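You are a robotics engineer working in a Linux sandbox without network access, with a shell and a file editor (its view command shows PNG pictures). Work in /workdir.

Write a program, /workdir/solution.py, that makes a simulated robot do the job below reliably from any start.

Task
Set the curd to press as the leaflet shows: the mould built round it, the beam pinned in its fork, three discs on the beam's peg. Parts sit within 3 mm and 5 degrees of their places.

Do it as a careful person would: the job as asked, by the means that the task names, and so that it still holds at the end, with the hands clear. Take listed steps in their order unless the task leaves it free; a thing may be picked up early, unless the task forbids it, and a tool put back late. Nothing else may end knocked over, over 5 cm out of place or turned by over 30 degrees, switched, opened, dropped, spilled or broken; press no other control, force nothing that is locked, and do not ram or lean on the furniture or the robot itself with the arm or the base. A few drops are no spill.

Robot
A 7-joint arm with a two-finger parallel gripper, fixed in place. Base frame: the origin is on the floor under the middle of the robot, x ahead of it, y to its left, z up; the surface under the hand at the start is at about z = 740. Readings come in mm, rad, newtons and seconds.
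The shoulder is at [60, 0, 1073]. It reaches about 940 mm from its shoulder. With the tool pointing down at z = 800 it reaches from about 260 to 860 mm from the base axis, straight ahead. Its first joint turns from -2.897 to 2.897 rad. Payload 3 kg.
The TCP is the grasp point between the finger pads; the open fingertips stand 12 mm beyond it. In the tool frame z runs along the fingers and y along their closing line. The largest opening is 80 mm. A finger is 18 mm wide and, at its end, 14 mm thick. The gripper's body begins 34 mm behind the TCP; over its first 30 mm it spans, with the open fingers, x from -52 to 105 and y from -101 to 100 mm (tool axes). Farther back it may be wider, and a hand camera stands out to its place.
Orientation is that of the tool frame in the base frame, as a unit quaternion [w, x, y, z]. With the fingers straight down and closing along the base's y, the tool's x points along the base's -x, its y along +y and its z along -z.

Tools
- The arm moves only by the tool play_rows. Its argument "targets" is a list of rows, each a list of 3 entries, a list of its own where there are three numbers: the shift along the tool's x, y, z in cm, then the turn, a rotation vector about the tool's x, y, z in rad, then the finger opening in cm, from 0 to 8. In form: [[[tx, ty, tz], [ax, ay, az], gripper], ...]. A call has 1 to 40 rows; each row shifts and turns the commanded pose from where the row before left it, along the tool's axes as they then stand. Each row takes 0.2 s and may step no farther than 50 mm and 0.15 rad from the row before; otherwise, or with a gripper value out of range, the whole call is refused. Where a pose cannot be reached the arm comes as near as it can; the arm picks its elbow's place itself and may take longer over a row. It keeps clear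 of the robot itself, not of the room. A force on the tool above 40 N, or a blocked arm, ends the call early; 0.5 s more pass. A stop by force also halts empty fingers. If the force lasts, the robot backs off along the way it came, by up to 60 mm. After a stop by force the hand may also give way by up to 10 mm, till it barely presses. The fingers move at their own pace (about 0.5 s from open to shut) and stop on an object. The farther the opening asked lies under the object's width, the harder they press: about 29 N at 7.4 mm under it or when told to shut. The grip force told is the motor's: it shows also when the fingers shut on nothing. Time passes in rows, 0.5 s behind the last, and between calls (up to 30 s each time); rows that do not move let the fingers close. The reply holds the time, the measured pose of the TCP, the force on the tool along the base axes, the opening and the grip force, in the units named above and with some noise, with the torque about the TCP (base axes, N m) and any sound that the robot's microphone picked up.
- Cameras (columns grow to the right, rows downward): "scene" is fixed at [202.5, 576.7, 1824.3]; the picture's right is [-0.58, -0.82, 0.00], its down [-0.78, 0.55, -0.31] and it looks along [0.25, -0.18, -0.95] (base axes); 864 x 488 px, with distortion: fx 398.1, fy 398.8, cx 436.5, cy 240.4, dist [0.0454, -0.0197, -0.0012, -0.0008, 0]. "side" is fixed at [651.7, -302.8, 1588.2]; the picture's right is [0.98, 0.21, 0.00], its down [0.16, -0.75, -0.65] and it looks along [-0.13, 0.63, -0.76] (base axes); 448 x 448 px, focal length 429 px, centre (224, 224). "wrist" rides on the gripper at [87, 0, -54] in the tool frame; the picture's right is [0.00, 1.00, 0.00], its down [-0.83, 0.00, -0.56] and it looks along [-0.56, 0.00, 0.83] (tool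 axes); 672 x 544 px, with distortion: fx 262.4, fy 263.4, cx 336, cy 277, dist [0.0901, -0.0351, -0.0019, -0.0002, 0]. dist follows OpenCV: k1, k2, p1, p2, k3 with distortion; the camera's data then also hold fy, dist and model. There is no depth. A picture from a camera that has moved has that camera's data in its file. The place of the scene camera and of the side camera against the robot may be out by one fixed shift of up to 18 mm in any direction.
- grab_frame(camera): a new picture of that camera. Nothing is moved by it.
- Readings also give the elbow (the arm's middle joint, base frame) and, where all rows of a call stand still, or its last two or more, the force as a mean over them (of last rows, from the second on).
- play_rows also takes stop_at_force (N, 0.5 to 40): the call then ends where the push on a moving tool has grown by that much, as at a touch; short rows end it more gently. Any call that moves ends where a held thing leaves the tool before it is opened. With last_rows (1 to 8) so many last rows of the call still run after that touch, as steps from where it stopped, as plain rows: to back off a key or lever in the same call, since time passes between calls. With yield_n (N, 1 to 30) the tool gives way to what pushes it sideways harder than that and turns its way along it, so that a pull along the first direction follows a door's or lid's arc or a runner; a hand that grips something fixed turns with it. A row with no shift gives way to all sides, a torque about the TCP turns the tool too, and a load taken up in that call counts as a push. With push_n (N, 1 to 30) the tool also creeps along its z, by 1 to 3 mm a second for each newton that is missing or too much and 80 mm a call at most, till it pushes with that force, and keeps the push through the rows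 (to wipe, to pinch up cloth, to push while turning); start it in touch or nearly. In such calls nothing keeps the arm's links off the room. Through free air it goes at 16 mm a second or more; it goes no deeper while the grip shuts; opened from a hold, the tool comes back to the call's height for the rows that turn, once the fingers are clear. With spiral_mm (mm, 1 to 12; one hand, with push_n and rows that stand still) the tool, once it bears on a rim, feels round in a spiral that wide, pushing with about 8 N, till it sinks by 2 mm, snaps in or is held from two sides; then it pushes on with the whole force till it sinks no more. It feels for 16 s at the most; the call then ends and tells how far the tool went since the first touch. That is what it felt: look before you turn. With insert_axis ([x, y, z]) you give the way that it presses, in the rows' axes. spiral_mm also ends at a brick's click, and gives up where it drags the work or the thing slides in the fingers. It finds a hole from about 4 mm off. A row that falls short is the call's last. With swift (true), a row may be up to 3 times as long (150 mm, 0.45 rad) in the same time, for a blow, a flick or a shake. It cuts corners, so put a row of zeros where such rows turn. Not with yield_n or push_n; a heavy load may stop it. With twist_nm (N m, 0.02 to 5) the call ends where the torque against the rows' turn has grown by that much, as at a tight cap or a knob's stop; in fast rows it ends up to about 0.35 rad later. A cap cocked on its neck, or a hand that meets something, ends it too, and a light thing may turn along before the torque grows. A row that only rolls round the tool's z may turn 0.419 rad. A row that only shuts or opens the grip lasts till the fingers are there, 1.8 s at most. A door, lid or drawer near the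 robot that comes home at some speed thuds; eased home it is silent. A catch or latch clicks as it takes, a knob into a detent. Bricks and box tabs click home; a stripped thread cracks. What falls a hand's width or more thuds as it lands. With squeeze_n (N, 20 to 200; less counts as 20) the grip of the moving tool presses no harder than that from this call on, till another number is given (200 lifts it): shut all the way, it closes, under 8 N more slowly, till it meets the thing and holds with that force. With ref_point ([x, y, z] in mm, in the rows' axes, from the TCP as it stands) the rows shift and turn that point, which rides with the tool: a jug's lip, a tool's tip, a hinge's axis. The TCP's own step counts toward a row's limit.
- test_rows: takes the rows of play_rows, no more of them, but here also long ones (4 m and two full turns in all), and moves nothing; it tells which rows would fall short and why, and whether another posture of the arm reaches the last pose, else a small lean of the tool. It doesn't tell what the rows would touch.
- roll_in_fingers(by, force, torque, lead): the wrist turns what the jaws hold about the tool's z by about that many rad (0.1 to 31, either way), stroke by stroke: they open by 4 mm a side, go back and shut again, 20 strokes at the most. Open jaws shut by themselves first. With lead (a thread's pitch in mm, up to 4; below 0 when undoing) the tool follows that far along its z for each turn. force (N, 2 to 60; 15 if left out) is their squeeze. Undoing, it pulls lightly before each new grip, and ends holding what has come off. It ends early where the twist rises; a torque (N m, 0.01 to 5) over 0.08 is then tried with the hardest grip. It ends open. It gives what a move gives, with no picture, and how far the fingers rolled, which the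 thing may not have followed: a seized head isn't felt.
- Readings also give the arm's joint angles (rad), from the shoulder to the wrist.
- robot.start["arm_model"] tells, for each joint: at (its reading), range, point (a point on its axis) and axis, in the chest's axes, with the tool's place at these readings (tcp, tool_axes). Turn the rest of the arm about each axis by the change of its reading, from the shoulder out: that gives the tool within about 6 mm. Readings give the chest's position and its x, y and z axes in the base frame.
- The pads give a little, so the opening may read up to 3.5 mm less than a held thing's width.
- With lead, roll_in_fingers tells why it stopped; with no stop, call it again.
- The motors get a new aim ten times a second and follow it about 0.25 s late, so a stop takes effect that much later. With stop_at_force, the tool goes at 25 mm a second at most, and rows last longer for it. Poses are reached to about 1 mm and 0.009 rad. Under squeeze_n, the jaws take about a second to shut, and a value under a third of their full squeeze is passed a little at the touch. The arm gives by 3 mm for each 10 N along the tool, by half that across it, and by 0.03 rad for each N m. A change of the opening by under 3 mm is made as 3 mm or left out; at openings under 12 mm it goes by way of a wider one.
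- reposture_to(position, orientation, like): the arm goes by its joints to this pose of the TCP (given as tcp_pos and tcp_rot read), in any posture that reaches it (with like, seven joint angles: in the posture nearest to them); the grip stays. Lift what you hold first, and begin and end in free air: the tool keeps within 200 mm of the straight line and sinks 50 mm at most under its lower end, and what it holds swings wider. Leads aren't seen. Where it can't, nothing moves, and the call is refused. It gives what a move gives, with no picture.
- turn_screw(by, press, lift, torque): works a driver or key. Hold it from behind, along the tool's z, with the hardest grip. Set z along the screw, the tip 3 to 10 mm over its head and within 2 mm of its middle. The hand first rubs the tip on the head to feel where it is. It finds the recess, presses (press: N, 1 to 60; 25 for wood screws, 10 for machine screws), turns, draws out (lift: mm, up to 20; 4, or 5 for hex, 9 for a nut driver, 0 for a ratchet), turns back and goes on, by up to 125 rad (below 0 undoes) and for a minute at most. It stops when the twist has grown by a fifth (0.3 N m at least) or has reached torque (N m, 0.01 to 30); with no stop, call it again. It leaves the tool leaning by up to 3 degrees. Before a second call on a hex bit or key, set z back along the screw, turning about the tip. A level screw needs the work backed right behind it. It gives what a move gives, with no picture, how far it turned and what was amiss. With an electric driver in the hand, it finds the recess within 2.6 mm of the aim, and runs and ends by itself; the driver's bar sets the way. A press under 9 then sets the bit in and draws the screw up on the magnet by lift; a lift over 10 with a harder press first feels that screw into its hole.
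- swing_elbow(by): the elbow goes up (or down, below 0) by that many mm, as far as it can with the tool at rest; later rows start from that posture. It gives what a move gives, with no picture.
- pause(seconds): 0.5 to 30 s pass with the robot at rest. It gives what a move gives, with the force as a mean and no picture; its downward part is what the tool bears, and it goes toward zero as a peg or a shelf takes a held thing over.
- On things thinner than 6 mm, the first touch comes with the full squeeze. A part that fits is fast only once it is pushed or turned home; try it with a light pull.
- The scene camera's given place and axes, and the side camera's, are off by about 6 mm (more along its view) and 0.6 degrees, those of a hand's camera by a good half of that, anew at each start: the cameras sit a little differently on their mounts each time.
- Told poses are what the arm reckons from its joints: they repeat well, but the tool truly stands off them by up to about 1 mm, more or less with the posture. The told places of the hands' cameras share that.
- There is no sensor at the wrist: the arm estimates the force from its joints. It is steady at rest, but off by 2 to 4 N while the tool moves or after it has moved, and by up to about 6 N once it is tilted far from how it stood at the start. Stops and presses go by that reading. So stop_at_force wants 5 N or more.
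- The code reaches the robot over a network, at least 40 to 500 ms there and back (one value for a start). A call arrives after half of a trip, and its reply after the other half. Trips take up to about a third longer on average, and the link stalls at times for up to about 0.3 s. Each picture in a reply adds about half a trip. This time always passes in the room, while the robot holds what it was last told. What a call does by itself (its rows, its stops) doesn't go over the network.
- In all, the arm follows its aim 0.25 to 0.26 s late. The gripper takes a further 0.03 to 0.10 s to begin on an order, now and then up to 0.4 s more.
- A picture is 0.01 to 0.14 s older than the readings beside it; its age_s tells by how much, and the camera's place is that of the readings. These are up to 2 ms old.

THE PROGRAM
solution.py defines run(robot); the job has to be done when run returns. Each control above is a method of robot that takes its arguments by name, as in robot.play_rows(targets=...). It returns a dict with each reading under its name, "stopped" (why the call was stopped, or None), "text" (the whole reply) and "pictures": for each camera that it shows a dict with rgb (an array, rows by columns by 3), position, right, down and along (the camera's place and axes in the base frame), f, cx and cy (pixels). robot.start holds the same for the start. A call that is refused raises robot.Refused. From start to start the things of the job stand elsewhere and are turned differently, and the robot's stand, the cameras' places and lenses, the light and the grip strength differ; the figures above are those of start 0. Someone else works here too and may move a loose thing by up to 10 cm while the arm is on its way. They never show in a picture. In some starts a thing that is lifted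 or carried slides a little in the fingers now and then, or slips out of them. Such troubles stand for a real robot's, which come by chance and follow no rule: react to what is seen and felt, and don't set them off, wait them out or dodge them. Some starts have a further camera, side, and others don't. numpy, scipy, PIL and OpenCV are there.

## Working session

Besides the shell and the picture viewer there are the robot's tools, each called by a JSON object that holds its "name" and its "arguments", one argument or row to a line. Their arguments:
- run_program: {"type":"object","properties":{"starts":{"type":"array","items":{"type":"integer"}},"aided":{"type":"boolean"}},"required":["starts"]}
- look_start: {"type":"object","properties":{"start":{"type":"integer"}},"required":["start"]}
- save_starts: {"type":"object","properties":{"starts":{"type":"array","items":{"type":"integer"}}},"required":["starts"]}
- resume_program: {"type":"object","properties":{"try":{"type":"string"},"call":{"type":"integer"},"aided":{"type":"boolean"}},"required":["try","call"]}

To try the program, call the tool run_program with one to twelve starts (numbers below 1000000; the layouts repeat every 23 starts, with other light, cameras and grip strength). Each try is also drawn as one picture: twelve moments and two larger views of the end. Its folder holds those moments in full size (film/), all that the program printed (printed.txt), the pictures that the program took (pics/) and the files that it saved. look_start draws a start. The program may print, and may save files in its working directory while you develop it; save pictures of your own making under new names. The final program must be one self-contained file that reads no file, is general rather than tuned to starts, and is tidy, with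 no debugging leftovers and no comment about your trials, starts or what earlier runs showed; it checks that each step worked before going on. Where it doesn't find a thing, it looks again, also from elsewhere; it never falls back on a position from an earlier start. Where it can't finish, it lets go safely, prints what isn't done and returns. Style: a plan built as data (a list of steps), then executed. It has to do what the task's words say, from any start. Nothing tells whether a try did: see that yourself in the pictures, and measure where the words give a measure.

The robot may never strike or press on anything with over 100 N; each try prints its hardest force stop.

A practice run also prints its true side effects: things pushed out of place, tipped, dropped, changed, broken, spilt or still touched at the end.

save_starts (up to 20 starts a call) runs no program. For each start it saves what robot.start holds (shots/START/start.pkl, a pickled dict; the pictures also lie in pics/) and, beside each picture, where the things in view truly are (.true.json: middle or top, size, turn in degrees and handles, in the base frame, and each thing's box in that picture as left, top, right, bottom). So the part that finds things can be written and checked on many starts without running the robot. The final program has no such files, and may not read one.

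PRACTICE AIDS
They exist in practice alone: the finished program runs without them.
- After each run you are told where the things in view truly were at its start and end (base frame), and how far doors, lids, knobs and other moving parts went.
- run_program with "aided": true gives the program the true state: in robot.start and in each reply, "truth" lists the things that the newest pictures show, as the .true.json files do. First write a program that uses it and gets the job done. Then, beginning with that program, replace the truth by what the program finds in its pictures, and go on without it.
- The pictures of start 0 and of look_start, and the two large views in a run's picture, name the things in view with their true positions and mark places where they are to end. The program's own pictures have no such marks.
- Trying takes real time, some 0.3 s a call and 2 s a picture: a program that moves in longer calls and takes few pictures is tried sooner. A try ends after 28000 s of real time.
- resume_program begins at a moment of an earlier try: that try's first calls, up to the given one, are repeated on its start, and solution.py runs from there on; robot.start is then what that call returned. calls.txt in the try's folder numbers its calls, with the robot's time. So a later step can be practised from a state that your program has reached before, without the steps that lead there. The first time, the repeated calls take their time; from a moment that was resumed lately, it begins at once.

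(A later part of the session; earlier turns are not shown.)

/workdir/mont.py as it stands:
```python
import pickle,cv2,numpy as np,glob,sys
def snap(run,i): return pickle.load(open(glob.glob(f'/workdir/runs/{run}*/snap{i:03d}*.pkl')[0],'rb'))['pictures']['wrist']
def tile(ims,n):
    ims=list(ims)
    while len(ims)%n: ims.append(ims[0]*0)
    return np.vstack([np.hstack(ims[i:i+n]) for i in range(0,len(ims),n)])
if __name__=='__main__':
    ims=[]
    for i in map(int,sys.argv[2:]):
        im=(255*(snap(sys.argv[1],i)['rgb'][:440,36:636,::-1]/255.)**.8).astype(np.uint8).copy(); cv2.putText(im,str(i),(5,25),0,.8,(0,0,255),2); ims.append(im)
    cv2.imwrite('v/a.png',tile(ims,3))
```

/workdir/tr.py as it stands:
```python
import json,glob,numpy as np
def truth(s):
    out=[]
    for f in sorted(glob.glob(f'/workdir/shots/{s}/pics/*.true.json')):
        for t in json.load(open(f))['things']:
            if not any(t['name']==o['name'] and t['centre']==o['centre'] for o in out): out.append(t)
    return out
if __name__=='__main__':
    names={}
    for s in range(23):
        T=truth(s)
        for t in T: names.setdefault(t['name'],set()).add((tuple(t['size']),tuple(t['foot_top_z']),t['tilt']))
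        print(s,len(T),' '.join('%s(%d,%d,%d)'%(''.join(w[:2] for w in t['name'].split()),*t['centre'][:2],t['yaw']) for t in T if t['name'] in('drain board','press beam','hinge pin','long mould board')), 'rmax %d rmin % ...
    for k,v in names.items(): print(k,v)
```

```bash
cd /workdir && cat src/e_arm.py src/f_plan.py
```

```text
# ---------------------------------------------------------------- the arm

DOWN = frame(rot=np.diag([-1.0, 1, -1]))
UP = np.array([0, 0, 1.0])
MAX_ROWS = 40


class Trouble(Exception):
    """Something did not go as planned; the text says what."""


class Linkage:
    """The arm's geometry: which poses it reaches with ease, and where its links are then."""

    def __init__(self, start):
        model = start["arm_model"]
        chest = frame(start["chest position"], np.array(start["chest axes"], float).T)
        self.rest, self.range = np.array(model["at"]), np.array(model["range"])
        self.points, self.axes = apply(chest, model["point"]), unit(model["axis"]) @ chest[:3, :3].T
        self.tool = chest @ frame(model["tcp"], Rotation.from_matrix(np.array(model["tool_axes"]).T).as_matrix())
        self.shoulder = self.points[1]

    def polar(self, point):
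        """Radius and bearing of a point about the first joint."""
        x, y = (point - self.shoulder)[:2]
        return np.hypot(x, y), np.arctan2(y, x)

    def split(self, tool):
        """Radius, bearing, height, heading and lean of a tool pose. The heading is the one the wrist can take."""
        radius, bearing = self.polar(tool[:3, 3])
        middle = bearing - self.range[6].mean()
        heading = middle + wrap(yaw_of(tool @ DOWN) - middle)
        return np.r_[radius, bearing, tool[2, 3], heading, rotvec(flat(0, 0, 0, -heading) @ tool @ DOWN)]

    def join(self, values):
        radius, bearing, z, heading = values[:4]
        x, y = self.shoulder[:2] + radius * np.array([np.cos(bearing), np.sin(bearing)])
        return flat(x, y, z, heading) @ frame(rot=values[4:]) @ DOWN

    def forward(self, angles):
        """A point on each joint's axis, the axes, and the tool's pose."""
        T, points, axes = np.eye(4), [], []
        for point, axis, turn in zip(self.points, self.axes, angles - self.rest):
            points.append(apply(T, point))
            axes.append(T[:3, :3] @ axis)
            R = cv2.Rodrigues(axis * turn)[0]
            T = T @ frame(point - R @ point, R)
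        return np.array(points), np.array(axes), T @ self.tool

    def may_reach(self, tool):
        """A quick test that rules out poses which are plainly too far."""
        wrist = apply(tool, (0, 0, -207)) - self.shoulder
        ahead = abs(wrist @ tool[:3, 2])
        return np.hypot(ahead, np.sqrt(wrist @ wrist - ahead ** 2) - 88) < 718

    def posture(self, tool):
        """Joint angles with the elbow up that reach the pose, or None."""
        _, bearing, _, heading = self.split(tool)[:4]
        angles = np.array([bearing, 0.4, 0, 1.7, 0, 1.1, bearing - heading])
        moving = np.arange(7) != 2
        for _ in range(14):
            points, axes, now = self.forward(angles)
            miss = np.r_[(tool - now)[:3, 3] / 300, cv2.Rodrigues(tool[:3, :3] @ now[:3, :3].T)[0].ravel()]
            if np.abs(miss).max() < 0.003:
                return angles
            J = np.c_[np.cross(axes, now[:3, 3] - points) / 300, axes].T * moving
            step = J.T @ np.linalg.solve(J @ J.T + 1e-3 * np.eye(6), miss)
            angles = np.clip(angles + step / max(1, np.abs(step).max() / 0.7), *self.range.T)
        return None

    def strain(self, angles):
        """0 for an easy posture, growing to 1 at a joint's limit or with the arm stretched out."""
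        room = np.minimum(angles - self.range[:, 0], self.range[:, 1] - angles).min()
        stretch = np.linalg.norm(self.forward(angles)[0][5] - self.shoulder)
        return max(0, 1 - room / 0.4, (stretch - 660) / 55, (270 - stretch) / 85)

    def links(self, angles):
        """Centres and radii of balls that cover the wrist and the forearm."""
        points, axes, tool = self.forward(angles)
        wrist, forearm, side = points[5], axes[4], axes[5]
        balls = [(apply(tool, (0, 0, -z)), 49) for z in (140, 175, 210, 245)]
        balls.append(((wrist + balls[2][0]) / 2, 52))
        balls += [(wrist - back * forearm + out * side, radius) for back, out, radius in (
            (0, 0, 53), (0, 45, 55), (0, 85, 52), (55, 85, 47), (105, 75, 48), (160, 50, 56), (215, 15, 62),
            (270, 0, 62), (330, 0, 66))]
        return np.array([ball[0] for ball in balls]), np.array([ball[1] for ball in balls])

    def swing(self, a, b, pace=35.0):
        """Poses from a to b, in an arc about the first joint, about `pace` mm apart."""
        a, b = self.split(a), self.split(b)
        d = np.abs(b - a)
        length = np.linalg.norm([d[0], d[1] * max(a[0], b[0]), d[2]])
        count = int(max(length / pace, (d[3] + np.linalg.norm(d[4:])) * 300 / pace)) + 1
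        return [self.join(a + (b - a) * (i + 1) / count) for i in range(count)]


def straight(a, b, pace):
    """Poses on the line from a to b, at most `pace` mm apart."""
    step = offset(b, a)
    count = int(max(np.linalg.norm(step[:3]) / pace, np.linalg.norm(step[3:]) / min(0.1, pace / 100))) + 1
    return [nudged(a, step * (i + 1) / count) for i in range(count)]


class Arm:
    """Moves the tool. Every move starts from the pose last measured."""

    def __init__(self, robot):
        self.robot, self.linkage = robot, Linkage(robot.start)
        self.opening = min(robot.start["grip_width"], 80.0)
        self.read(robot.start)

    def read(self, reply):
        w, x, y, z = reply["tcp_rot"]
        self.tool = frame(reply["tcp_pos"], Rotation.from_quat([x, y, z, w]).as_matrix())
        self.width, self.force = reply["grip_width"], np.array(reply["force"], float)
        self.squeeze, self.stopped = reply["grasp_force"], reply["stopped"]

    def rows(self, poses):
        steps = [inv(a) @ b for a, b in zip([self.tool] + poses, poses)]
        return [[(step[:3, 3] / 10).tolist(), rotvec(step).tolist(), self.opening / 10] for step in steps]

    def play(self, poses, **options):
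        """Go through the poses; tells why the arm stopped early, if it did."""
        rows = self.rows(poses)
        for i in range(0, len(rows), MAX_ROWS):
            self.read(self.robot.play_rows(targets=rows[i:i + MAX_ROWS], **options))
            if self.stopped:
                break
        return self.stopped

    def follow(self, poses):
        """Go through free air."""
        if self.play(poses + poses[-1:]):
            raise Trouble(f"the arm stopped on its way ({self.stopped})")

    def move(self, target, pace=20.0, within=1.0):
        """Go straight to a pose through free air, and close in on it."""
        for _ in range(3):
            self.follow(straight(self.tool, target, pace))
            miss = offset(self.tool, target)
            if np.linalg.norm(miss[:3]) < within and np.linalg.norm(miss[3:]) < 0.008 * within:
                return
        if np.linalg.norm(miss[:3]) > 4 * within + 2:
            raise Trouble("the arm does not reach its aim")

    def feel(self, target, pace=1.5, force=6.0):
        """Go straight toward a pose; tells whether a touch ended the move."""
        return bool(self.play(straight(self.tool, target, pace), stop_at_force=force))

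    def grip(self, opening, **options):
        self.opening = float(np.clip(opening, 0, 80))
        self.play([self.tool] * 3, **options)

    def can_follow(self, poses):
        return not self.robot.test_rows(targets=self.rows(poses)).get("would fall short")


# ---------------------------------------------------------------- grips and routes

X, Y = np.eye(3)[:2]
LEANS = np.radians([0, 8, -8, 16, -16, 25, -25, 35, -35, 45, -45])
# The room that the fingers, the gripper's body and the arm's links need at least, and would like to have (mm).
NEED, WISH = np.array([0.8, 3.0, 5.0]), np.array([3.0, 12.0, 35.0])
CARRY_ROOM = 18.0


class Grip:
    """The tool's pose in a part's frame, the width between the pads, and how little we like it."""

    def __init__(self, pose, width, cost):
        self.pose, self.width, self.cost = pose, width, cost


def pinches(width, closing, tips, way=-UP, leans=LEANS):
    """Grips that close along `closing`, with the fingertips coming along `way` as far as one of `tips`.
    A tip is x, y, z and its cost."""
    grips = []
    for *tip, cost in tips:
        for side in (1, -1):
            axes = frame(rot=np.array([np.cross(side * closing, way), side * closing, way]).T)
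            for lean in leans:
                tcp = np.array(tip) - way * (12 * np.cos(lean) + 9.5 * abs(np.sin(lean)))
                grips.append(Grip(shifted(axes @ frame(rot=lean * Y), tcp), width,
                                  cost + (2.0 if lean < 0 else 1.5) * lean ** 2))
    return grips


GRIPS = {
    BEAKER: pinches(51, Y, [(0, 0, 26, 0), (0, 0, 33, 0.7)]),
    DRAIN: (pinches(6, Y, [(x, 52, 13.6, abs(x) / 50) for x in (0, 18, -18, 36, -36, 55, -55)])
            + pinches(6, X, [(x, y, 13.6, 0.8 + abs(y) / 60) for x in (72, -72) for y in (0, 18, -18, 35, -35)])
            + pinches(6, Y, [(x, -52, 13.6, 0.6 + abs(x) / 60) for x in (26, -26, 55, -55)])
            + pinches(26, X, [(0, -68, 8.5, 1.5)])),
    SHORT: pinches(8, Y, [(x, 0, 47, abs(x) / 30) for x in (0, 10, -10, 18, -18, 25, -25, 32, -32)]),
    LONG: pinches(8, Y, [(x, 0, 46.5, abs(x) / 40) for x in (0, 14, -14, 28, -28)]),
    CURD: pinches(50, Y, [(x, 0, z, abs(x) / 20 + (z - 16) / 15) for x in (0, 10, -10, 20, -20) for z in (16, 23, 29)]),
    LID: [grip for turn in np.radians([0, 90, 22.5, -22.5, 45, -45, 67.5, -67.5])
          for grip in pinches(28, flat(0, 0, 0, turn)[:3, 0], [(0, 0, 17.5, 0)])],
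    PEG: pinches(21.6, Y, [(0, 0, 22, 0), (0, 0, 29, 0.6)]),
    BEAM: pinches(16, Y, [(x, 0, z, abs(x - 8) / 60 + (z - 4) / 10) for x in range(-97, 100, 15)
                          for z in (4, 10, 15)]),
    PIN: pinches(18.8, X, [(0, -11.5, -8, 0), (0, -14, -8, 0.4)]),
    DISC: pinches(51.8, Y, [(0, 0, 2, 0), (0, 0, 5, 1), (0, 0, 7.5, 3)]),
}
ROLLS = {SHORT: (0, 0.1, -0.1), LONG: (0, 0.1, -0.1), CURD: (0, 0.1, -0.1, 0.2, -0.2),
         DRAIN: (0, 0.1, -0.1, 0.2, -0.2, 0.3, -0.3)}


def alike(kind, pose):
    """The poses in which a thing looks and works the same."""
    count = 24 if kind.round else kind.symmetry
    return [pose @ flat(0, 0, 0, 2 * np.pi * i / count) for i in range(count)]


def lowest(shape, pose):
    return (shape.points @ pose[2, :3]).min() + pose[2, 3]


def room_for(shape, pose, bodies, enough=30.0):
    """How far a shape is from the table and from the bodies, up to `enough`."""
    least = min(lowest(shape, pose) - TABLE_Z, enough)
    for body in bodies:
        if least > 0:
            least = gap(shape, pose, *body, least)
    return least


class Move:
    """A way to take a part from the pose `source` to the pose `goal`: it is gripped at `pick`, from `opening`."""

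    def __init__(self, cost=np.inf, grip=None, source=None, pick=None, opening=0.0, goal=None):
        self.cost, self.grip, self.source, self.pick, self.opening, self.goal = cost, grip, source, pick, opening, goal


class Planner:
    """Finds poses and ways that the arm can take without touching anything."""

    def __init__(self, linkage):
        self.linkage = linkage

    def link_room(self, angles, bodies):
        centres, radii = self.linkage.links(angles)
        heights = np.array([body.shape.centre @ body.pose[2, :3] + body.pose[2, 3] + body.shape.radius for body in bodies])
        tall = [body for body, top in zip(bodies, heights) if top + WISH[2] > (centres[:, 2] - radii).min()]
        distances = [centres[:, 2] - TABLE_Z] + [shape.depth(apply(inv(T), centres), solid=True) for shape, T in tall]
        return (np.min(distances, 0) - radii).min()

    def cost(self, tool, opening, bodies):
        """How awkward it is to come down to a pose from above; inf if it cannot be done."""
        if not self.linkage.may_reach(tool):
            return np.inf
        rooms = WISH.copy()
        for i, (shape, T) in zip((1, 0, 0), hand_bodies(tool, opening)):
            rooms[i] = room_for(shape, T, bodies, rooms[i])
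            if rooms[i] < NEED[i]:
                return np.inf
        angles, above = self.linkage.posture(tool), self.linkage.posture(raised(tool, 90))
        if angles is None or above is None:
            return np.inf
        rooms[2], strain = self.link_room(angles, bodies), max(self.linkage.strain(angles), self.linkage.strain(above))
        if rooms[2] < NEED[2] or strain > 1:
            return np.inf
        _, bearing, _, heading = self.linkage.split(tool)[:4]
        tight = np.clip((WISH - rooms) / (WISH - NEED), 0, 1)
        return 2 * strain ** 2 + 2 * (tight ** 2).sum() + 0.04 * (heading - bearing) ** 2

    def pick(self, kind, grip, source, bodies, play, limit):
        """The best way to close a grip on a part. With the hand rolled, the closing pads tip the part up."""
        best, bottom = Move(limit), lowest(kind.shape, source)
        around = bodies + [Body(kind, source)]
        for roll in ROLLS.get(kind, (0,)):
            extra = grip.cost + (roll != 0) + (roll / 0.2) ** 2
            for T in alike(kind, source) if extra < best.cost else ():
                tool = T @ grip.pose
                side = tool[:3, 1] * np.sign(roll)
                pivot = frame(np.r_[tool[:2, 3] + side[:2] * grip.width / 2, bottom])
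                tip = pivot @ frame(rot=np.cross(UP, side) * abs(roll)) @ inv(pivot)
                opening = min(80, grip.width + 2 * (play + (tool[2, 3] + 10 - bottom) * abs(roll)))
                if lowest(kind.shape, tip @ T) > bottom - 1.5:
                    cost = extra + self.cost(tip @ tool, opening, around)
                    if cost < best.cost:
                        best = Move(cost, grip, T, tip @ tool, opening)
        return best

    def transfer(self, kind, source, goals, bodies, play, run_up=np.zeros(3), limit=np.inf):
        """The best move of a part to one of the goals, which it comes to from `run_up` beside."""
        best = Move(limit)
        for grip in sorted(GRIPS[kind], key=lambda grip: grip.cost):
            move = self.pick(kind, grip, source, bodies, play, best.cost - 0.05)
            for goal in goals if move.grip else ():
                for T in alike(kind, goal):
                    cost = move.cost + max(self.cost(shifted(T @ grip.pose, share * run_up), grip.width + 2 * play,
                                                     bodies + [Body(kind, goal)]) for share in range(1 + run_up.any()))
                    if cost < best.cost:
                        best = Move(cost, grip, move.source, move.pick, move.opening, T)
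        return best

    def free(self, tool, opening, bodies, load=None):
        """Whether the tool, with the (shape, pose in the tool's frame) it carries, can pass through this pose."""
        if load and room_for(load[0], tool @ load[1], bodies) < CARRY_ROOM:
            return False
        if any(room_for(shape, T, bodies, CARRY_ROOM) < CARRY_ROOM for shape, T in hand_bodies(tool, opening)):
            return False
        angles = self.linkage.posture(tool)
        return angles is not None and self.linkage.strain(angles) < 1 and self.link_room(angles, bodies) > CARRY_ROOM

    def route(self, start, end, opening, bodies, load=None):
        """Poses that lead up, across at the lowest height that is free, and down to the end."""
        for detour in (False, True):
            for z in np.arange(max(start[2, 3], end[2, 3]), TABLE_Z + 500, 20.0):
                stops = [raised(T, z - T[2, 3]) for T in (start, end)]
                if detour:
                    stops[1:1] = [self.linkage.join(np.r_[520, self.linkage.split(T)[1:]]) for T in stops]
                across = [T for a, b in zip(stops, stops[1:]) for T in self.linkage.swing(a, b)]
                if all(self.free(T, opening, bodies, load) for T in across[::3] + across[1::3] + across[2::3]):
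                    return straight(start, stops[0], 25) + stops[:1] + across + stops[-1:] + straight(stops[-1], end, 25)
        raise Trouble("there is no free way for the arm")
```

```bash
cd /workdir && cat src/g_room.py src/h_job.py; cat dev.py t_plan.py
```

```text
# ---------------------------------------------------------------- what is where

KIT = ((BEAM, 1), (DRAIN, 1), (RACK, 1), (REST, 1), (LID, 1), (CURD, 1), (BEAKER, 1), (DISC, 3), (PEG, 1))
FOUND = {CURD: 0.6, BEAKER: 0.3, DISC: 0.55, BEAM: 0.52}
ANCHOR = (1.0, 1.0, 0.7, 0.003, 0.003, 0.003)


def found(kind, score):
    return score > FOUND.get(kind, 0.42)


def camera_over(point, heading, tilt, distance):
    """The tool pose from which the camera looks at a point, tilted from straight down toward `heading`."""
    camera = flat(*point, heading) @ frame(rot=-tilt * Y) @ DOWN @ flat(0, 0, -distance, np.pi / 2)
    return camera @ inv(CAMERA)


class Room:
    """The things on the table as the hand camera has shown them, and the arm's way among them."""

    def __init__(self, robot):
        self.robot, self.arm = robot, Arm(robot)
        self.planner = Planner(self.arm.linkage)
        self.bodies, self.mount, self.table = [], np.eye(4), None
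        self.held, self.in_hand, self.skew = None, np.eye(4), np.eye(4)

    def others(self, *bodies):
        return [body for body in self.bodies if body not in bodies]

    def built(self, kind):
        return [body for body in self.bodies if body.built and body.kind is kind]

    def travel(self, target):
        load = self.held and (self.held.shape, self.in_hand)
        self.arm.follow(self.planner.route(self.arm.tool, target, self.arm.opening, self.others(self.held), load))
        self.arm.move(target, within=2.0)

    def look(self):
        picture = self.robot.grab_frame(camera="wrist")["pictures"]["wrist"]
        view = View(picture, self.arm.width, self.mount, self.table)
        self.arm.tool = view.tool
        if self.held:
            self.held.pose = view.tool @ self.in_hand
        return view

    def anchor(self, view, *without):
        """Correct a view by the press and what is built on it, so that all views of them agree."""
        press, parts = self.built(PRESS)[0].pose, [body for body in self.others(*without) if body.built]
        seen = refine(Group(parts, press), press, [view], self.others(*parts), ANCHOR, (4, 3, 2, 2))
        self.skew = press @ inv(seen)
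        view.correct(self.skew)
        if self.held:
            self.held.pose = view.tool @ self.in_hand
        return view

    def look_at(self, point, turns, distance):
        """Pictures of a point from as many sides as there are turns (rad), where the arm can get there."""
        bearing, views = self.arm.linkage.polar(point)[1], []
        for turn in turns:
            poses = (camera_over(point, bearing + turn, tilt, distance + more)
                     for more in (0, 40, 80, 140) for tilt in (0.45, 0.2, 0.7, 0.0, -0.25, 0.9))
            pose = next((T for T in poses if self.planner.free(T, self.arm.opening, self.bodies)), None)
            if pose is not None:
                self.travel(pose)
                views.append(self.look())
        return views

    def table_bearings(self):
        """The first and last bearing under which the fixed camera shows table within reach."""
        view = View(self.robot.start["pictures"]["scene"])
        view.table = table_colour([view])
        bearings = np.radians(np.arange(-150, 151, 2))
        pixels = view.project(np.array([[self.arm.linkage.join(np.r_[r, bearing, TABLE_Z, 0, 0, 0, 0])[:3, 3]
                                         for r in range(250, 860, 20)] for bearing in bearings]))
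        shown = bearings[((view.sample(pixels, view.colour("table")) > 0.5) & view.inside(pixels)).sum(1) > 2]
        return (shown[0], shown[-1]) if len(shown) > 20 else (bearings[30], bearings[-30])

    def sweep(self, stops):
        """Pictures of the whole table from high above it: out along it, and back with the camera turned."""
        first, last = self.table_bearings()
        bearings = np.linspace(first + 0.2, last - 0.2, stops)
        if self.arm.linkage.polar(self.arm.tool[:3, 3])[1] > bearings.mean():
            bearings = bearings[::-1]
        views = []
        for radius, turn, tilt, order in ((645, 0, 0.3, 1), (620, np.pi / 2, 0, -1)):
            for bearing in bearings[::order]:
                point = self.arm.linkage.join(np.r_[radius, bearing, TABLE_Z, 0, 0, 0, 0])[:3, 3]
                self.travel(camera_over(point, bearing + turn, tilt, 400 / np.cos(tilt)))
                views.append(self.look())
        return views

    def search(self, views, centre=None, reach=0):
        eyes = np.array([view.eye[:2] for view in views])
        low, high = (eyes.min(0) - 450, eyes.max(0) + 450) if centre is None else (centre - reach, centre + reach)
        return Search(views, (*low[:2], *high[:2]), self.bodies)

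    def survey(self):
        """Find the press, learn from it how the camera sits on the hand, and find the rest."""
        self.arm.grip(80)
        views = []
        for stops in (5, 8):
            views += self.sweep(stops)
            self.table = table_colour(views)
            for view in views:
                view.table = self.table
            for _, pose in self.search(views).candidates(PRESS, number=2):
                pose, self.mount = calibrate(PRESS.shape, pose, views, [], np.eye(4))
                if evidence(PRESS, pose, views, []) > 0.6:
                    self.bodies.append(Body(PRESS, pose))
                    return self.take_stock(views)
        raise Trouble("the press is not to be seen")

    def take_stock(self, views):
        press = self.bodies[0]
        self.bodies += [Body(LEAFLET, pose) for score, pose in self.search(views).leaflet()[:1] if score > 0.55]
        views += self.look_at(apply(press.pose, (-40, -20, PLINTH_Z)), (2.9, 1.5, 0, -1.3), 270)
        search = self.search(views)
        missing = [kind for kind, count in KIT for _ in range(count - self.gather(search, kind, count))]
        press.pose, self.mount = calibrate(PRESS.shape, press.pose, views, self.others(press), self.mount)
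        for kind in missing:
            self.find(kind)

    def gather(self, search, kind, count=1, lies=(UPRIGHT,), level=TABLE_Z):
        """Add up to `count` things of a kind, with what they hold, to the known ones; tells how many."""
        contents, taken = CONTENTS.get(kind, ()), 0
        for score, pose in search.candidates(kind, lies, level, count + 2, contents):
            if not contents and score > 0.25:
                score, pose = search.polish(kind, pose)
            if taken < count and found(kind, score):
                taken += 1
                for body in [Body(kind, pose)] + [Body(member, pose @ T) for member, T in contents]:
                    self.bodies.append(body)
                    search.add(body)
        return taken

    def find(self, kind, near=None):
        """Look for a thing round the place where it was, and then all over the table."""
        self.arm.grip(80)
        if near is not None:
            point = np.r_[near[:2], TABLE_Z]
            if self.gather(self.search(self.look_at(point, (0, 1.5, -1.2), 340), point, 150 + kind.shape.radius), kind):
                return
        if not self.gather(self.search(self.sweep(7)), kind):
            raise Trouble(f"the {kind.name} is not to be seen")


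# ---------------------------------------------------------------- the job


def level(pose, z=None):
    return flat(*pose[:2, 3], pose[2, 3] if z is None else z, yaw_of(pose))


def on(kind, *place):
    """A place in the frame of the first built thing of a kind."""
    return lambda room: level(room.built(kind)[0].pose) @ flat(*place)


def across_boards(y):
    """A place on the drain board's floor, on the line between the two short boards' points at `y`."""
    def place(room):
        drain = level(room.built(DRAIN)[0].pose)
        ends = sorted((apply(inv(drain), body.pose[:3, 3]) + y * Y for body in room.built(SHORT)), key=lambda p: p[0])
        middle, (dx, dy, _) = np.mean(ends, 0), ends[1] - ends[0]
        return drain @ flat(*middle[:2], FLOOR_Z, np.arctan2(dy, dx))
    return place


def in_mould(room):
    return raised(across_boards(0)(room), CURD_H)


def in_fork(room):
    return level(room.built(PRESS)[0].pose) @ frame(HINGE - BEAM_HOLE)


def on_beam(count):
    return lambda room: room.built(BEAM)[0].pose @ flat(BEAM_PEG_X, 0, BEAM_H + count * DISC_H)


class Step:
    """Take a part of a kind to its place. It goes in along `way` (its own axes) and meets a rim at each of
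    `gates` (mm before its place). The fingers open by `play` mm on each side of it."""

    def __init__(self, text, kind, place, gates, way=-UP, play=5.0, force=6.0, squeeze=200):
        self.text, self.kind, self.place, self.gates, self.way = text, kind, place, gates, way
        self.play, self.force, self.squeeze = play, force, squeeze


PLAN = [
    Step("beaker into its recess", BEAKER, on(PRESS, 0, RECESS_Y, RECESS_Z), [5], squeeze=20),
    Step("drain board onto the plinth", DRAIN, on(PRESS, 0, 0, PLINTH_Z), [6.5]),
    Step("short board into the groove by the post", SHORT, on(DRAIN, -GROOVE_X, 0, GROOVE_Z, np.pi / 2), [19, 7]),
    Step("short board into the other groove", SHORT, on(DRAIN, GROOVE_X, 0, GROOVE_Z, np.pi / 2), [19, 7]),
    Step("curd between the boards", CURD, across_boards(0), [60], squeeze=20),
    Step("long board onto the far slots", LONG, across_boards(SLOT_Y), [60, 30]),
    Step("long board onto the near slots", LONG, across_boards(-SLOT_Y), [60, 30]),
    Step("pressing board onto the curd", LID, in_mould, [16]),
    Step("pressing peg into its socket", PEG, on(LID, 0, 0, LID_H - SPIGOT_H), [12.5]),
    Step("beam into the fork", BEAM, in_fork, [30]),
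    Step("hinge pin through fork and beam", PIN, on(PRESS, *HINGE - FORK_HALF * Y), [PIN_SHANK], way=Y, force=12),
    *(Step(f"disc {i + 1} onto the beam's peg", DISC, on_beam(i), [BEAM_PEG_H - i * DISC_H]) for i in range(3)),
]
IN_HAND = (3.0, 0.7, 3.0, 0.01, 0.08, 0.01)
IN_PLACE = (2.0, 2.0, 1.5, 0.02, 0.02, 0.03)


class Job:
    """Carries out steps."""

    def __init__(self, robot):
        self.room = Room(robot)
        self.arm, self.planner = self.room.arm, self.room.planner

    def choose(self, step):
        """The part, the grip, and the part's poses at its source and its goal that suit the arm best."""
        room, goal, options = self.room, step.place(self.room), []
        run_up = -goal[:3, :3] @ step.way * step.gates[0] * (step.way[2] == 0)
        for body in room.bodies:
            if body.kind is step.kind and not body.built:
                options.append((*self.planner.transfer(body.kind, GRIPS[body.kind], body.pose, goal,
                                                       room.others(body), step.play, run_up), body))
        cost, grip, source, goal, body = min(options, key=lambda option: option[0])
        if grip is None:
            raise Trouble(f"there is no way to grip the {step.kind.name}")
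        body.pose = source
        return body, grip, inv(step.place(room)) @ goal

    def measure(self, body, views):
        """Fit a loose part anew; tells whether it is still there."""
        score, pose = best_fit(body.kind, body.pose, views, self.room.others(body), step=4.0)
        if score > 0.35:
            body.pose = pose
        return score > 0.35

    def take(self, step, body, grip):
        """Look at the part from above, go down beside it, grip it and lift it."""
        room, arm, views = self.room, self.arm, []
        top = apply(body.pose, body.kind.patch.points)[:, 2].max()
        over = max(top + 22 - (body.pose @ grip.pose)[2, 3], 20) if body.kind is not BEAM else 30
        room.travel(raised(body.pose @ grip.pose, over + 60))
        for height in (over + 60, over):
            arm.move(raised(body.pose @ grip.pose, height))
            views.append(room.look())
            if not self.measure(body, views):
                return False
            arm.grip(grip.width + 2 * step.play + 10 * (height > over))
        target = body.pose @ grip.pose
        arm.move(raised(target, over - 6), within=0.7)
        if arm.feel(target, pace=3.0) and arm.tool[2, 3] > target[2, 3] + 3:
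            raise Trouble(f"the fingers touched something beside the {body.kind.name}")
        arm.grip(0, squeeze_n=step.squeeze)
        if not grip.width - 5 < arm.width < grip.width + 3:
            raise Trouble(f"the fingers did not get the {body.kind.name}")
        room.held, room.in_hand = body, inv(arm.tool) @ body.pose
        arm.move(raised(arm.tool, 30), pace=8, within=2)
        return True

    def check_hand(self, view):
        """See how the part sits between the fingers."""
        room, body = self.room, self.room.held
        score, body.pose = best_fit(body.kind, body.pose, [view], room.others(body), IN_HAND, view.tool, 3.0)
        room.in_hand = inv(view.tool) @ body.pose
        return score

    def tool_for(self, pose):
        """The pose to tell the arm so that the held part comes to `pose`."""
        return inv(self.room.skew) @ pose @ inv(self.room.in_hand)

    def set_down(self, step, turn):
        """Bring the held part before its place, line it up by sight, and feel it in."""
        room, arm = self.room, self.arm
        goal = step.place(room) @ turn
        way = goal[:3, :3] @ step.way
        room.skew = np.eye(4)
        hover = self.tool_for(shifted(goal, -way * (step.gates[0] + 12)))
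        room.travel(raised(hover, 15))
        for distance in (12, 6):
            arm.move(self.tool_for(shifted(goal, -way * (step.gates[0] + distance))))
            self.check_hand(room.anchor(room.look()))
        target = self.tool_for(goal)
        for gate, stop in zip(step.gates, [*step.gates[1:], -5]):
            self.pass_gate(step, target, way, gate, stop + 3)

    def pass_gate(self, step, target, way, gate, stop):
        arm = self.arm
        arm.feel(shifted(target, -way * (gate + 1.5)), 1.0, step.force)
        if arm.feel(shifted(target, -way * stop), 1.0, step.force) and (target - arm.tool)[:3, 3] @ way > max(stop, 2.5):
            arm.play([arm.tool] * 3, push_n=8, spiral_mm=3, insert_axis=(way @ arm.tool[:3, :3]).tolist())
            if arm.feel(shifted(arm.tool, way * ((target - arm.tool)[:3, 3] @ way - stop)), 1.0, step.force):
                if (target - arm.tool)[:3, 3] @ way > max(stop, 2.5):
                    raise Trouble(f"the {step.kind.name} does not go in")

    def let_go(self, step):
        room, arm, body = self.room, self.arm, self.room.held
        body.pose = room.skew @ arm.tool @ room.in_hand
        arm.grip(arm.width + 2 * step.play + 2)
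        room.held = None
        arm.move(raised(arm.tool, 45), pace=6, within=2)
        arm.grip(80)

    def inspect(self, step, body, turn):
        """Measure the part where it has been left; tells whether that is its place."""
        room = self.room
        views = [room.look(), *room.look_at(body.middle, (1.5,), 170)]
        views = [room.anchor(view, body) for view in views]
        score, body.pose = best_fit(body.kind, body.pose, views, room.others(body), IN_PLACE, step=3.0)
        body.built = True
        return score, offset(inv(step.place(room) @ turn) @ body.pose, np.eye(4))

    def perform(self, step):
        for _ in range(4):
            body, grip, turn = self.choose(step)
            if self.take(step, body, grip):
                self.set_down(step, turn)
                self.let_go(step)
                self.inspect(step, body, turn)
                return
            self.room.bodies.remove(body)
            self.room.find(body.kind, body.middle)
        raise Trouble(f"the {step.kind.name} could not be taken")


def run(robot):
    job = Job(robot)
    job.room.survey()
    for step in PLAN:
        job.perform(step)
import sys,pickle,glob,json,time,os
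for f in sorted(glob.glob('/workdir/src/[a-h]_*.py')): exec(compile(open(f).read(),f,'exec'))
from mont import tile
from tr import truth
rad,deg=np.radians,np.degrees
np.set_printoptions(suppress=True,linewidth=170)
def survey_views(s): return [View(pickle.load(open(f,'rb'))['pictures']['wrist'],80) for f in sorted(glob.glob(f'/workdir/runs/011_start{s}/snap*.pkl'))]
KN={'whey beaker':(BEAKER,0,0),'drain board':(DRAIN,0,11.4),'short mould board':(SHORT,0,0),'long mould board':(LONG,0,0),'curd bundle':(CURD,0,0),'pressing board':(LID,0,0),'pressing peg':(PEG,0,0),'press beam':(BEAM,0,0),'hinge pin':(PIN,0,-14),'iron disc':(DISC,0,0)}
def true_bodies(T):
    B=[]
    for t in T:
        if t['name'] in KN:
            k,dx,dy=KN[t['name']]; B.append(Body(k,flat(*t['centre'][:2],762 if k is PIN else t['foot_top_z'][0],rad(t['yaw']))@flat(dx,dy,0)))
    bs=[b for b in B if b.kind in(SHORT,LONG)]; B.append(Body(RACK,flat(*np.mean([b.pose[:2,3] for b in bs],0),740,yaw_of(bs[0].pose))))
    B.append(Body(REST,[b for b in B if b.kind is PIN][0].pose@inv(CRADLE)))
    return B
def draw(v,bodies,k=2,only=None,gamma=.75):
    im=cv2.resize((255*(v.rgb[:,:,::-1]/255)**gamma).astype(np.uint8),None,fx=k,fy=k,interpolation=cv2.INTER_CUBIC)
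    for sh,T in (bodies if only is None else only):
        P,t,l=sh.edges(apply(inv(T),v.eye))[:3]; P=apply(T,P); ok=v.sees(P,bodies)
        for u in v.project(P[ok]): cv2.circle(im,tuple(np.round(((u+.5)*k-.5)*16).astype(int)),12,(0,255,0),-1,cv2.LINE_AA,4)
    return im
KINDS={k.name:k for k in (PRESS,BEAKER,DRAIN,SHORT,LONG,CURD,LID,PEG,BEAM,PIN,DISC,RACK,REST,LEAFLET)}
def world(s):
    W,M=pickle.load(open(f'/workdir/v/world{s}.pkl','rb')); return [Body(KINDS[n],T) for n,T in W],M
def pic(f):
    d=json.load(open(f[:-4]+'.json')); d=d.get('camera',d) if isinstance(d.get('camera'),dict) else d
    d['rgb']=cv2.imread(f)[:,:,::-1]; return d
def run_views(run,M=None,width=80):
    V=[View(pic(f),width,M) for f in sorted(glob.glob(f'/workdir/runs/{run}/pics/*wrist.png'))[1:]]
    tab=table_colour(V[:10])
    for v in V: v.table=tab
    return V
from dev import *
class FakeRobot:
    def __init__(s,i): s.start=pickle.load(open(f'/workdir/shots/{i}/start.pkl','rb'))
def job_for(s):
    J=Job(FakeRobot(s)); R=J.room; R.bodies,M=world(s)
    for b in R.bodies:
        if b.kind is not LEAFLET: b.pose=level(b.pose,{SHORT:746,LONG:746,PIN:762}.get(b.kind,740))
    return J
def desc(m): return 'inf' if m.grip is None else '%.1f(l%d r%d %s)'%(m.cost,round(deg(np.arctan2(m.grip.pose[2,0],-m.grip.pose[2,2]))),round(deg(np.linalg.norm(offset(m.pick,m.source@m.grip.pose)[3:]))),m.grip.pose[:3,3].round().astype(int))
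if __name__=='__main__':
  for s in map(int,sys.argv[1:]):
    J=job_for(s); R=J.room; out=[]; t0=time.time(); W0=[Body(b.kind,b.pose) for b in R.bodies]
    for st in PLAN:
        goal=st.place(R); run_up=-goal[:3,:3]@st.way*st.gates[0]*(st.way[2]==0)
        m,b=min(((J.planner.transfer(b.kind,b.pose,[goal],R.others(b),st.play,run_up),b) for b in R.bodies if b.kind is st.kind and not b.built),key=lambda p:p[0].cost)
        if m.cost>2.5:
            e=Move(); O=[w for w in W0 if not np.allclose(w.pose,b.pose)]
            for g in sorted(GRIPS[b.kind],key=lambda g:g.cost):
                x=J.planner.pick(b.kind,g,b.pose,O,st.play,e.cost)
                if x.grip: e=x
            out.append('%s %s early %s'%(b.kind.name,desc(m),desc(e)))
        b.pose=goal; b.built=True
    print(s,'%.0fs'%(time.time()-t0),' | '.join(out),flush=True)
```

View /workdir/start0/pics/000_side.png

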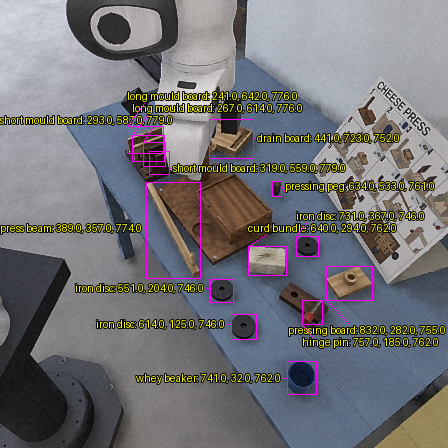

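View /workdir/start0/pics/000_wrist.png

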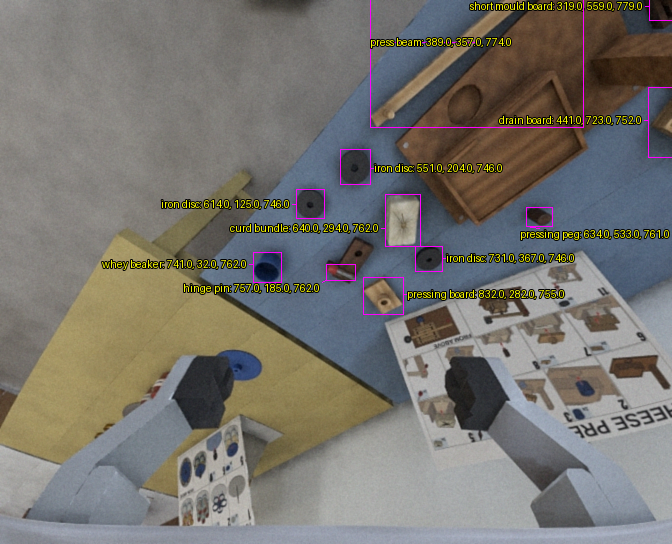

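```bash
cd /workdir && cat tr.py && ls runs && ls runs/013_start13 && cat runs/013_start13/calls.txt | head -8 && python3 -c "
import json;d=json.load(open('shots/1/pics/000_scene.true.json'));print(json.dumps(d)[:2500])"; cat /tmp/sv.py
```

```text
import json,glob,numpy as np
def truth(s):
    out=[]
    for f in sorted(glob.glob(f'/workdir/shots/{s}/pics/*.true.json')):
        for t in json.load(open(f))['things']:
            if not any(t['name']==o['name'] and t['centre']==o['centre'] for o in out): out.append(t)
    return out
if __name__=='__main__':
    names={}
    for s in range(23):
        T=truth(s)
        for t in T: names.setdefault(t['name'],set()).add((tuple(t['size']),tuple(t['foot_top_z']),t['tilt']))
        print(s,len(T),' '.join('%s(%d,%d,%d)'%(''.join(w[:2] for w in t['name'].split()),*t['centre'][:2],t['yaw']) for t in T if t['name'] in('drain board','press beam','hinge pin','long mould board')), 'rmax %d rmin %d'%(max(np.hypot(*t['centre'][:2]) for t in T),min(np.hypot(*t['centre'][:2]) for t in T)))
    for k,v in names.items(): print(k,v)
003_start16
004_start0
005_start15
006_start15
007_start15
008_start15
009_start15
010_start0
010_start1
010_start10
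010_start11
010_start2
010_start3
010_start4
010_start5
010_start6
010_start7
010_start8
010_start9
011_start0
011_start1
011_start10
011_start11
011_start2
011_start3
011_start4
011_start5
011_start6
011_start7
011_start8
011_start9
012_start0
013_start12
013_start13
013_start14
013_start15
013_start16
013_start17
013_start18
013_start19
013_start20
013_start21
013_start22
calls.txt
film
film.png
pics
printed.txt
solution.py
world.pkl
1 1.3 s play_rows
2 5.1 s play_rows
3 6.5 s play_rows
4 6.8 s grab_frame
5 10.6 s play_rows
6 11.8 s play_rows
7 12.2 s grab_frame
8 15.9 s play_rows
{"time_s": 0.0, "things": [{"name": "whey beaker", "centre": [499.0, 403.0, 762.0], "size": [52.0, 51.0, 44.0], "yaw": 168.0, "tilt": 0, "foot_top_z": [740.0, 784.0], "box": [426, 110, 449, 136]}, {"name": "drain board", "centre": [449.0, 570.0, 752.0], "size": [150.0, 133.0, 25.0], "yaw": -172.0, "tilt": 0, "foot_top_z": [740.0, 765.0], "box": [366, 28, 443, 98]}, {"name": "short mould board", "centre": [267.0, 323.0, 779.0], "size": [90.0, 8.0, 67.0], "yaw": 45.0, "tilt": 0, "foot_top_z": [746.0, 813.0], "box": [327, 156, 358, 195]}, {"name": "short mould board", "centre": [240.0, 349.0, 779.0], "size": [90.0, 8.0, 67.0], "yaw": 45.0, "tilt": 0, "foot_top_z": [746.0, 813.0], "box": [312, 146, 344, 186]}, {"name": "curd bundle", "centre": [802.0, 84.0, 762.0], "size": [85.0, 51.0, 44.0], "yaw": 125.0, "tilt": 0, "foot_top_z": [740.0, 784.0], "box": [574, 215, 619, 257]}, {"name": "long mould board", "centre": [212.0, 376.0, 776.0], "size": [126.0, 8.0, 60.0], "yaw": 45.0, "tilt": 0, "foot_top_z": [746.0, 806.0], "box": [294, 130, 334, 183]}, {"name": "long mould board", "centre": [185.0, 403.0, 776.0], "size": [126.0, 8.0, 60.0], "yaw": 45.0, "tilt": 0, "foot_top_z": [746.0, 806.0], "box": [280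, 121, 320, 174]}, {"name": "pressing board", "centre": [754.0, -93.0, 755.0], "size": [88.0, 54.0, 30.0], "yaw": -165.0, "tilt": 0, "foot_top_z": [740.0, 770.0], "box": [566, 298, 614, 337]}, {"name": "pressing peg", "centre": [596.0, 97.0, 761.0], "size": [22.0, 22.0, 43.0], "yaw": -127.0, "tilt": 0, "foot_top_z": [740.0, 783.0], "box": [500, 243, 512, 253]}, {"name": "press beam", "centre": [367.0, 123.0, 774.0], "size": [320.0, 16.0, 69.0], "yaw": -43.0, "tilt": 0, "foot_top_z": [740.0, 809.0], "box": [343, 214, 437, 281]}, {"name": "hinge pin", "centre": [639.0, -60.0, 762.0], "size": [19.0, 19.0, 64.0], "yaw": -68.0, "tilt": 90, "foot_top_z": [752.0, 771.0], "box": [524, 305, 551, 324]}, {"name": "iron disc", "centre": [544.0, 44.0, 746.0], "size": [54.0, 54.0, 12.0], "yaw": -44.0, "tilt": 0, "foot_top_z": [740.0, 752.0], "box": [475, 264, 498, 287]}, {"name": "iron disc", "centre": [684.0, 131.0, 746.0], "size": [54.0, 54.0, 12.0], "yaw": 98.0, "tilt": 0, "foot_top_z": [740.0, 752.0], "box": [528, 214, 552, 238]}, {"name": "iron disc", "centre": [776.0, -227.0, 746.0], "size": [54.0, 54.0, 12.0], "yaw": 105.0, "tilt": 0, "foot_top_z": [740.0, 752.0], "box": [600, 363, 626, 388]}]}
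def run(robot):
    import pickle
    job=Job(robot)
    try: job.room.survey()
    except Trouble as e: print('TROUBLE',e)
    pickle.dump(([(b.kind.name,b.pose) for b in job.room.bodies],job.room.mount),open('world.pkl','wb'))
    print(len(job.room.bodies),offset(job.room.mount,np.eye(4)).round(3).tolist())
```

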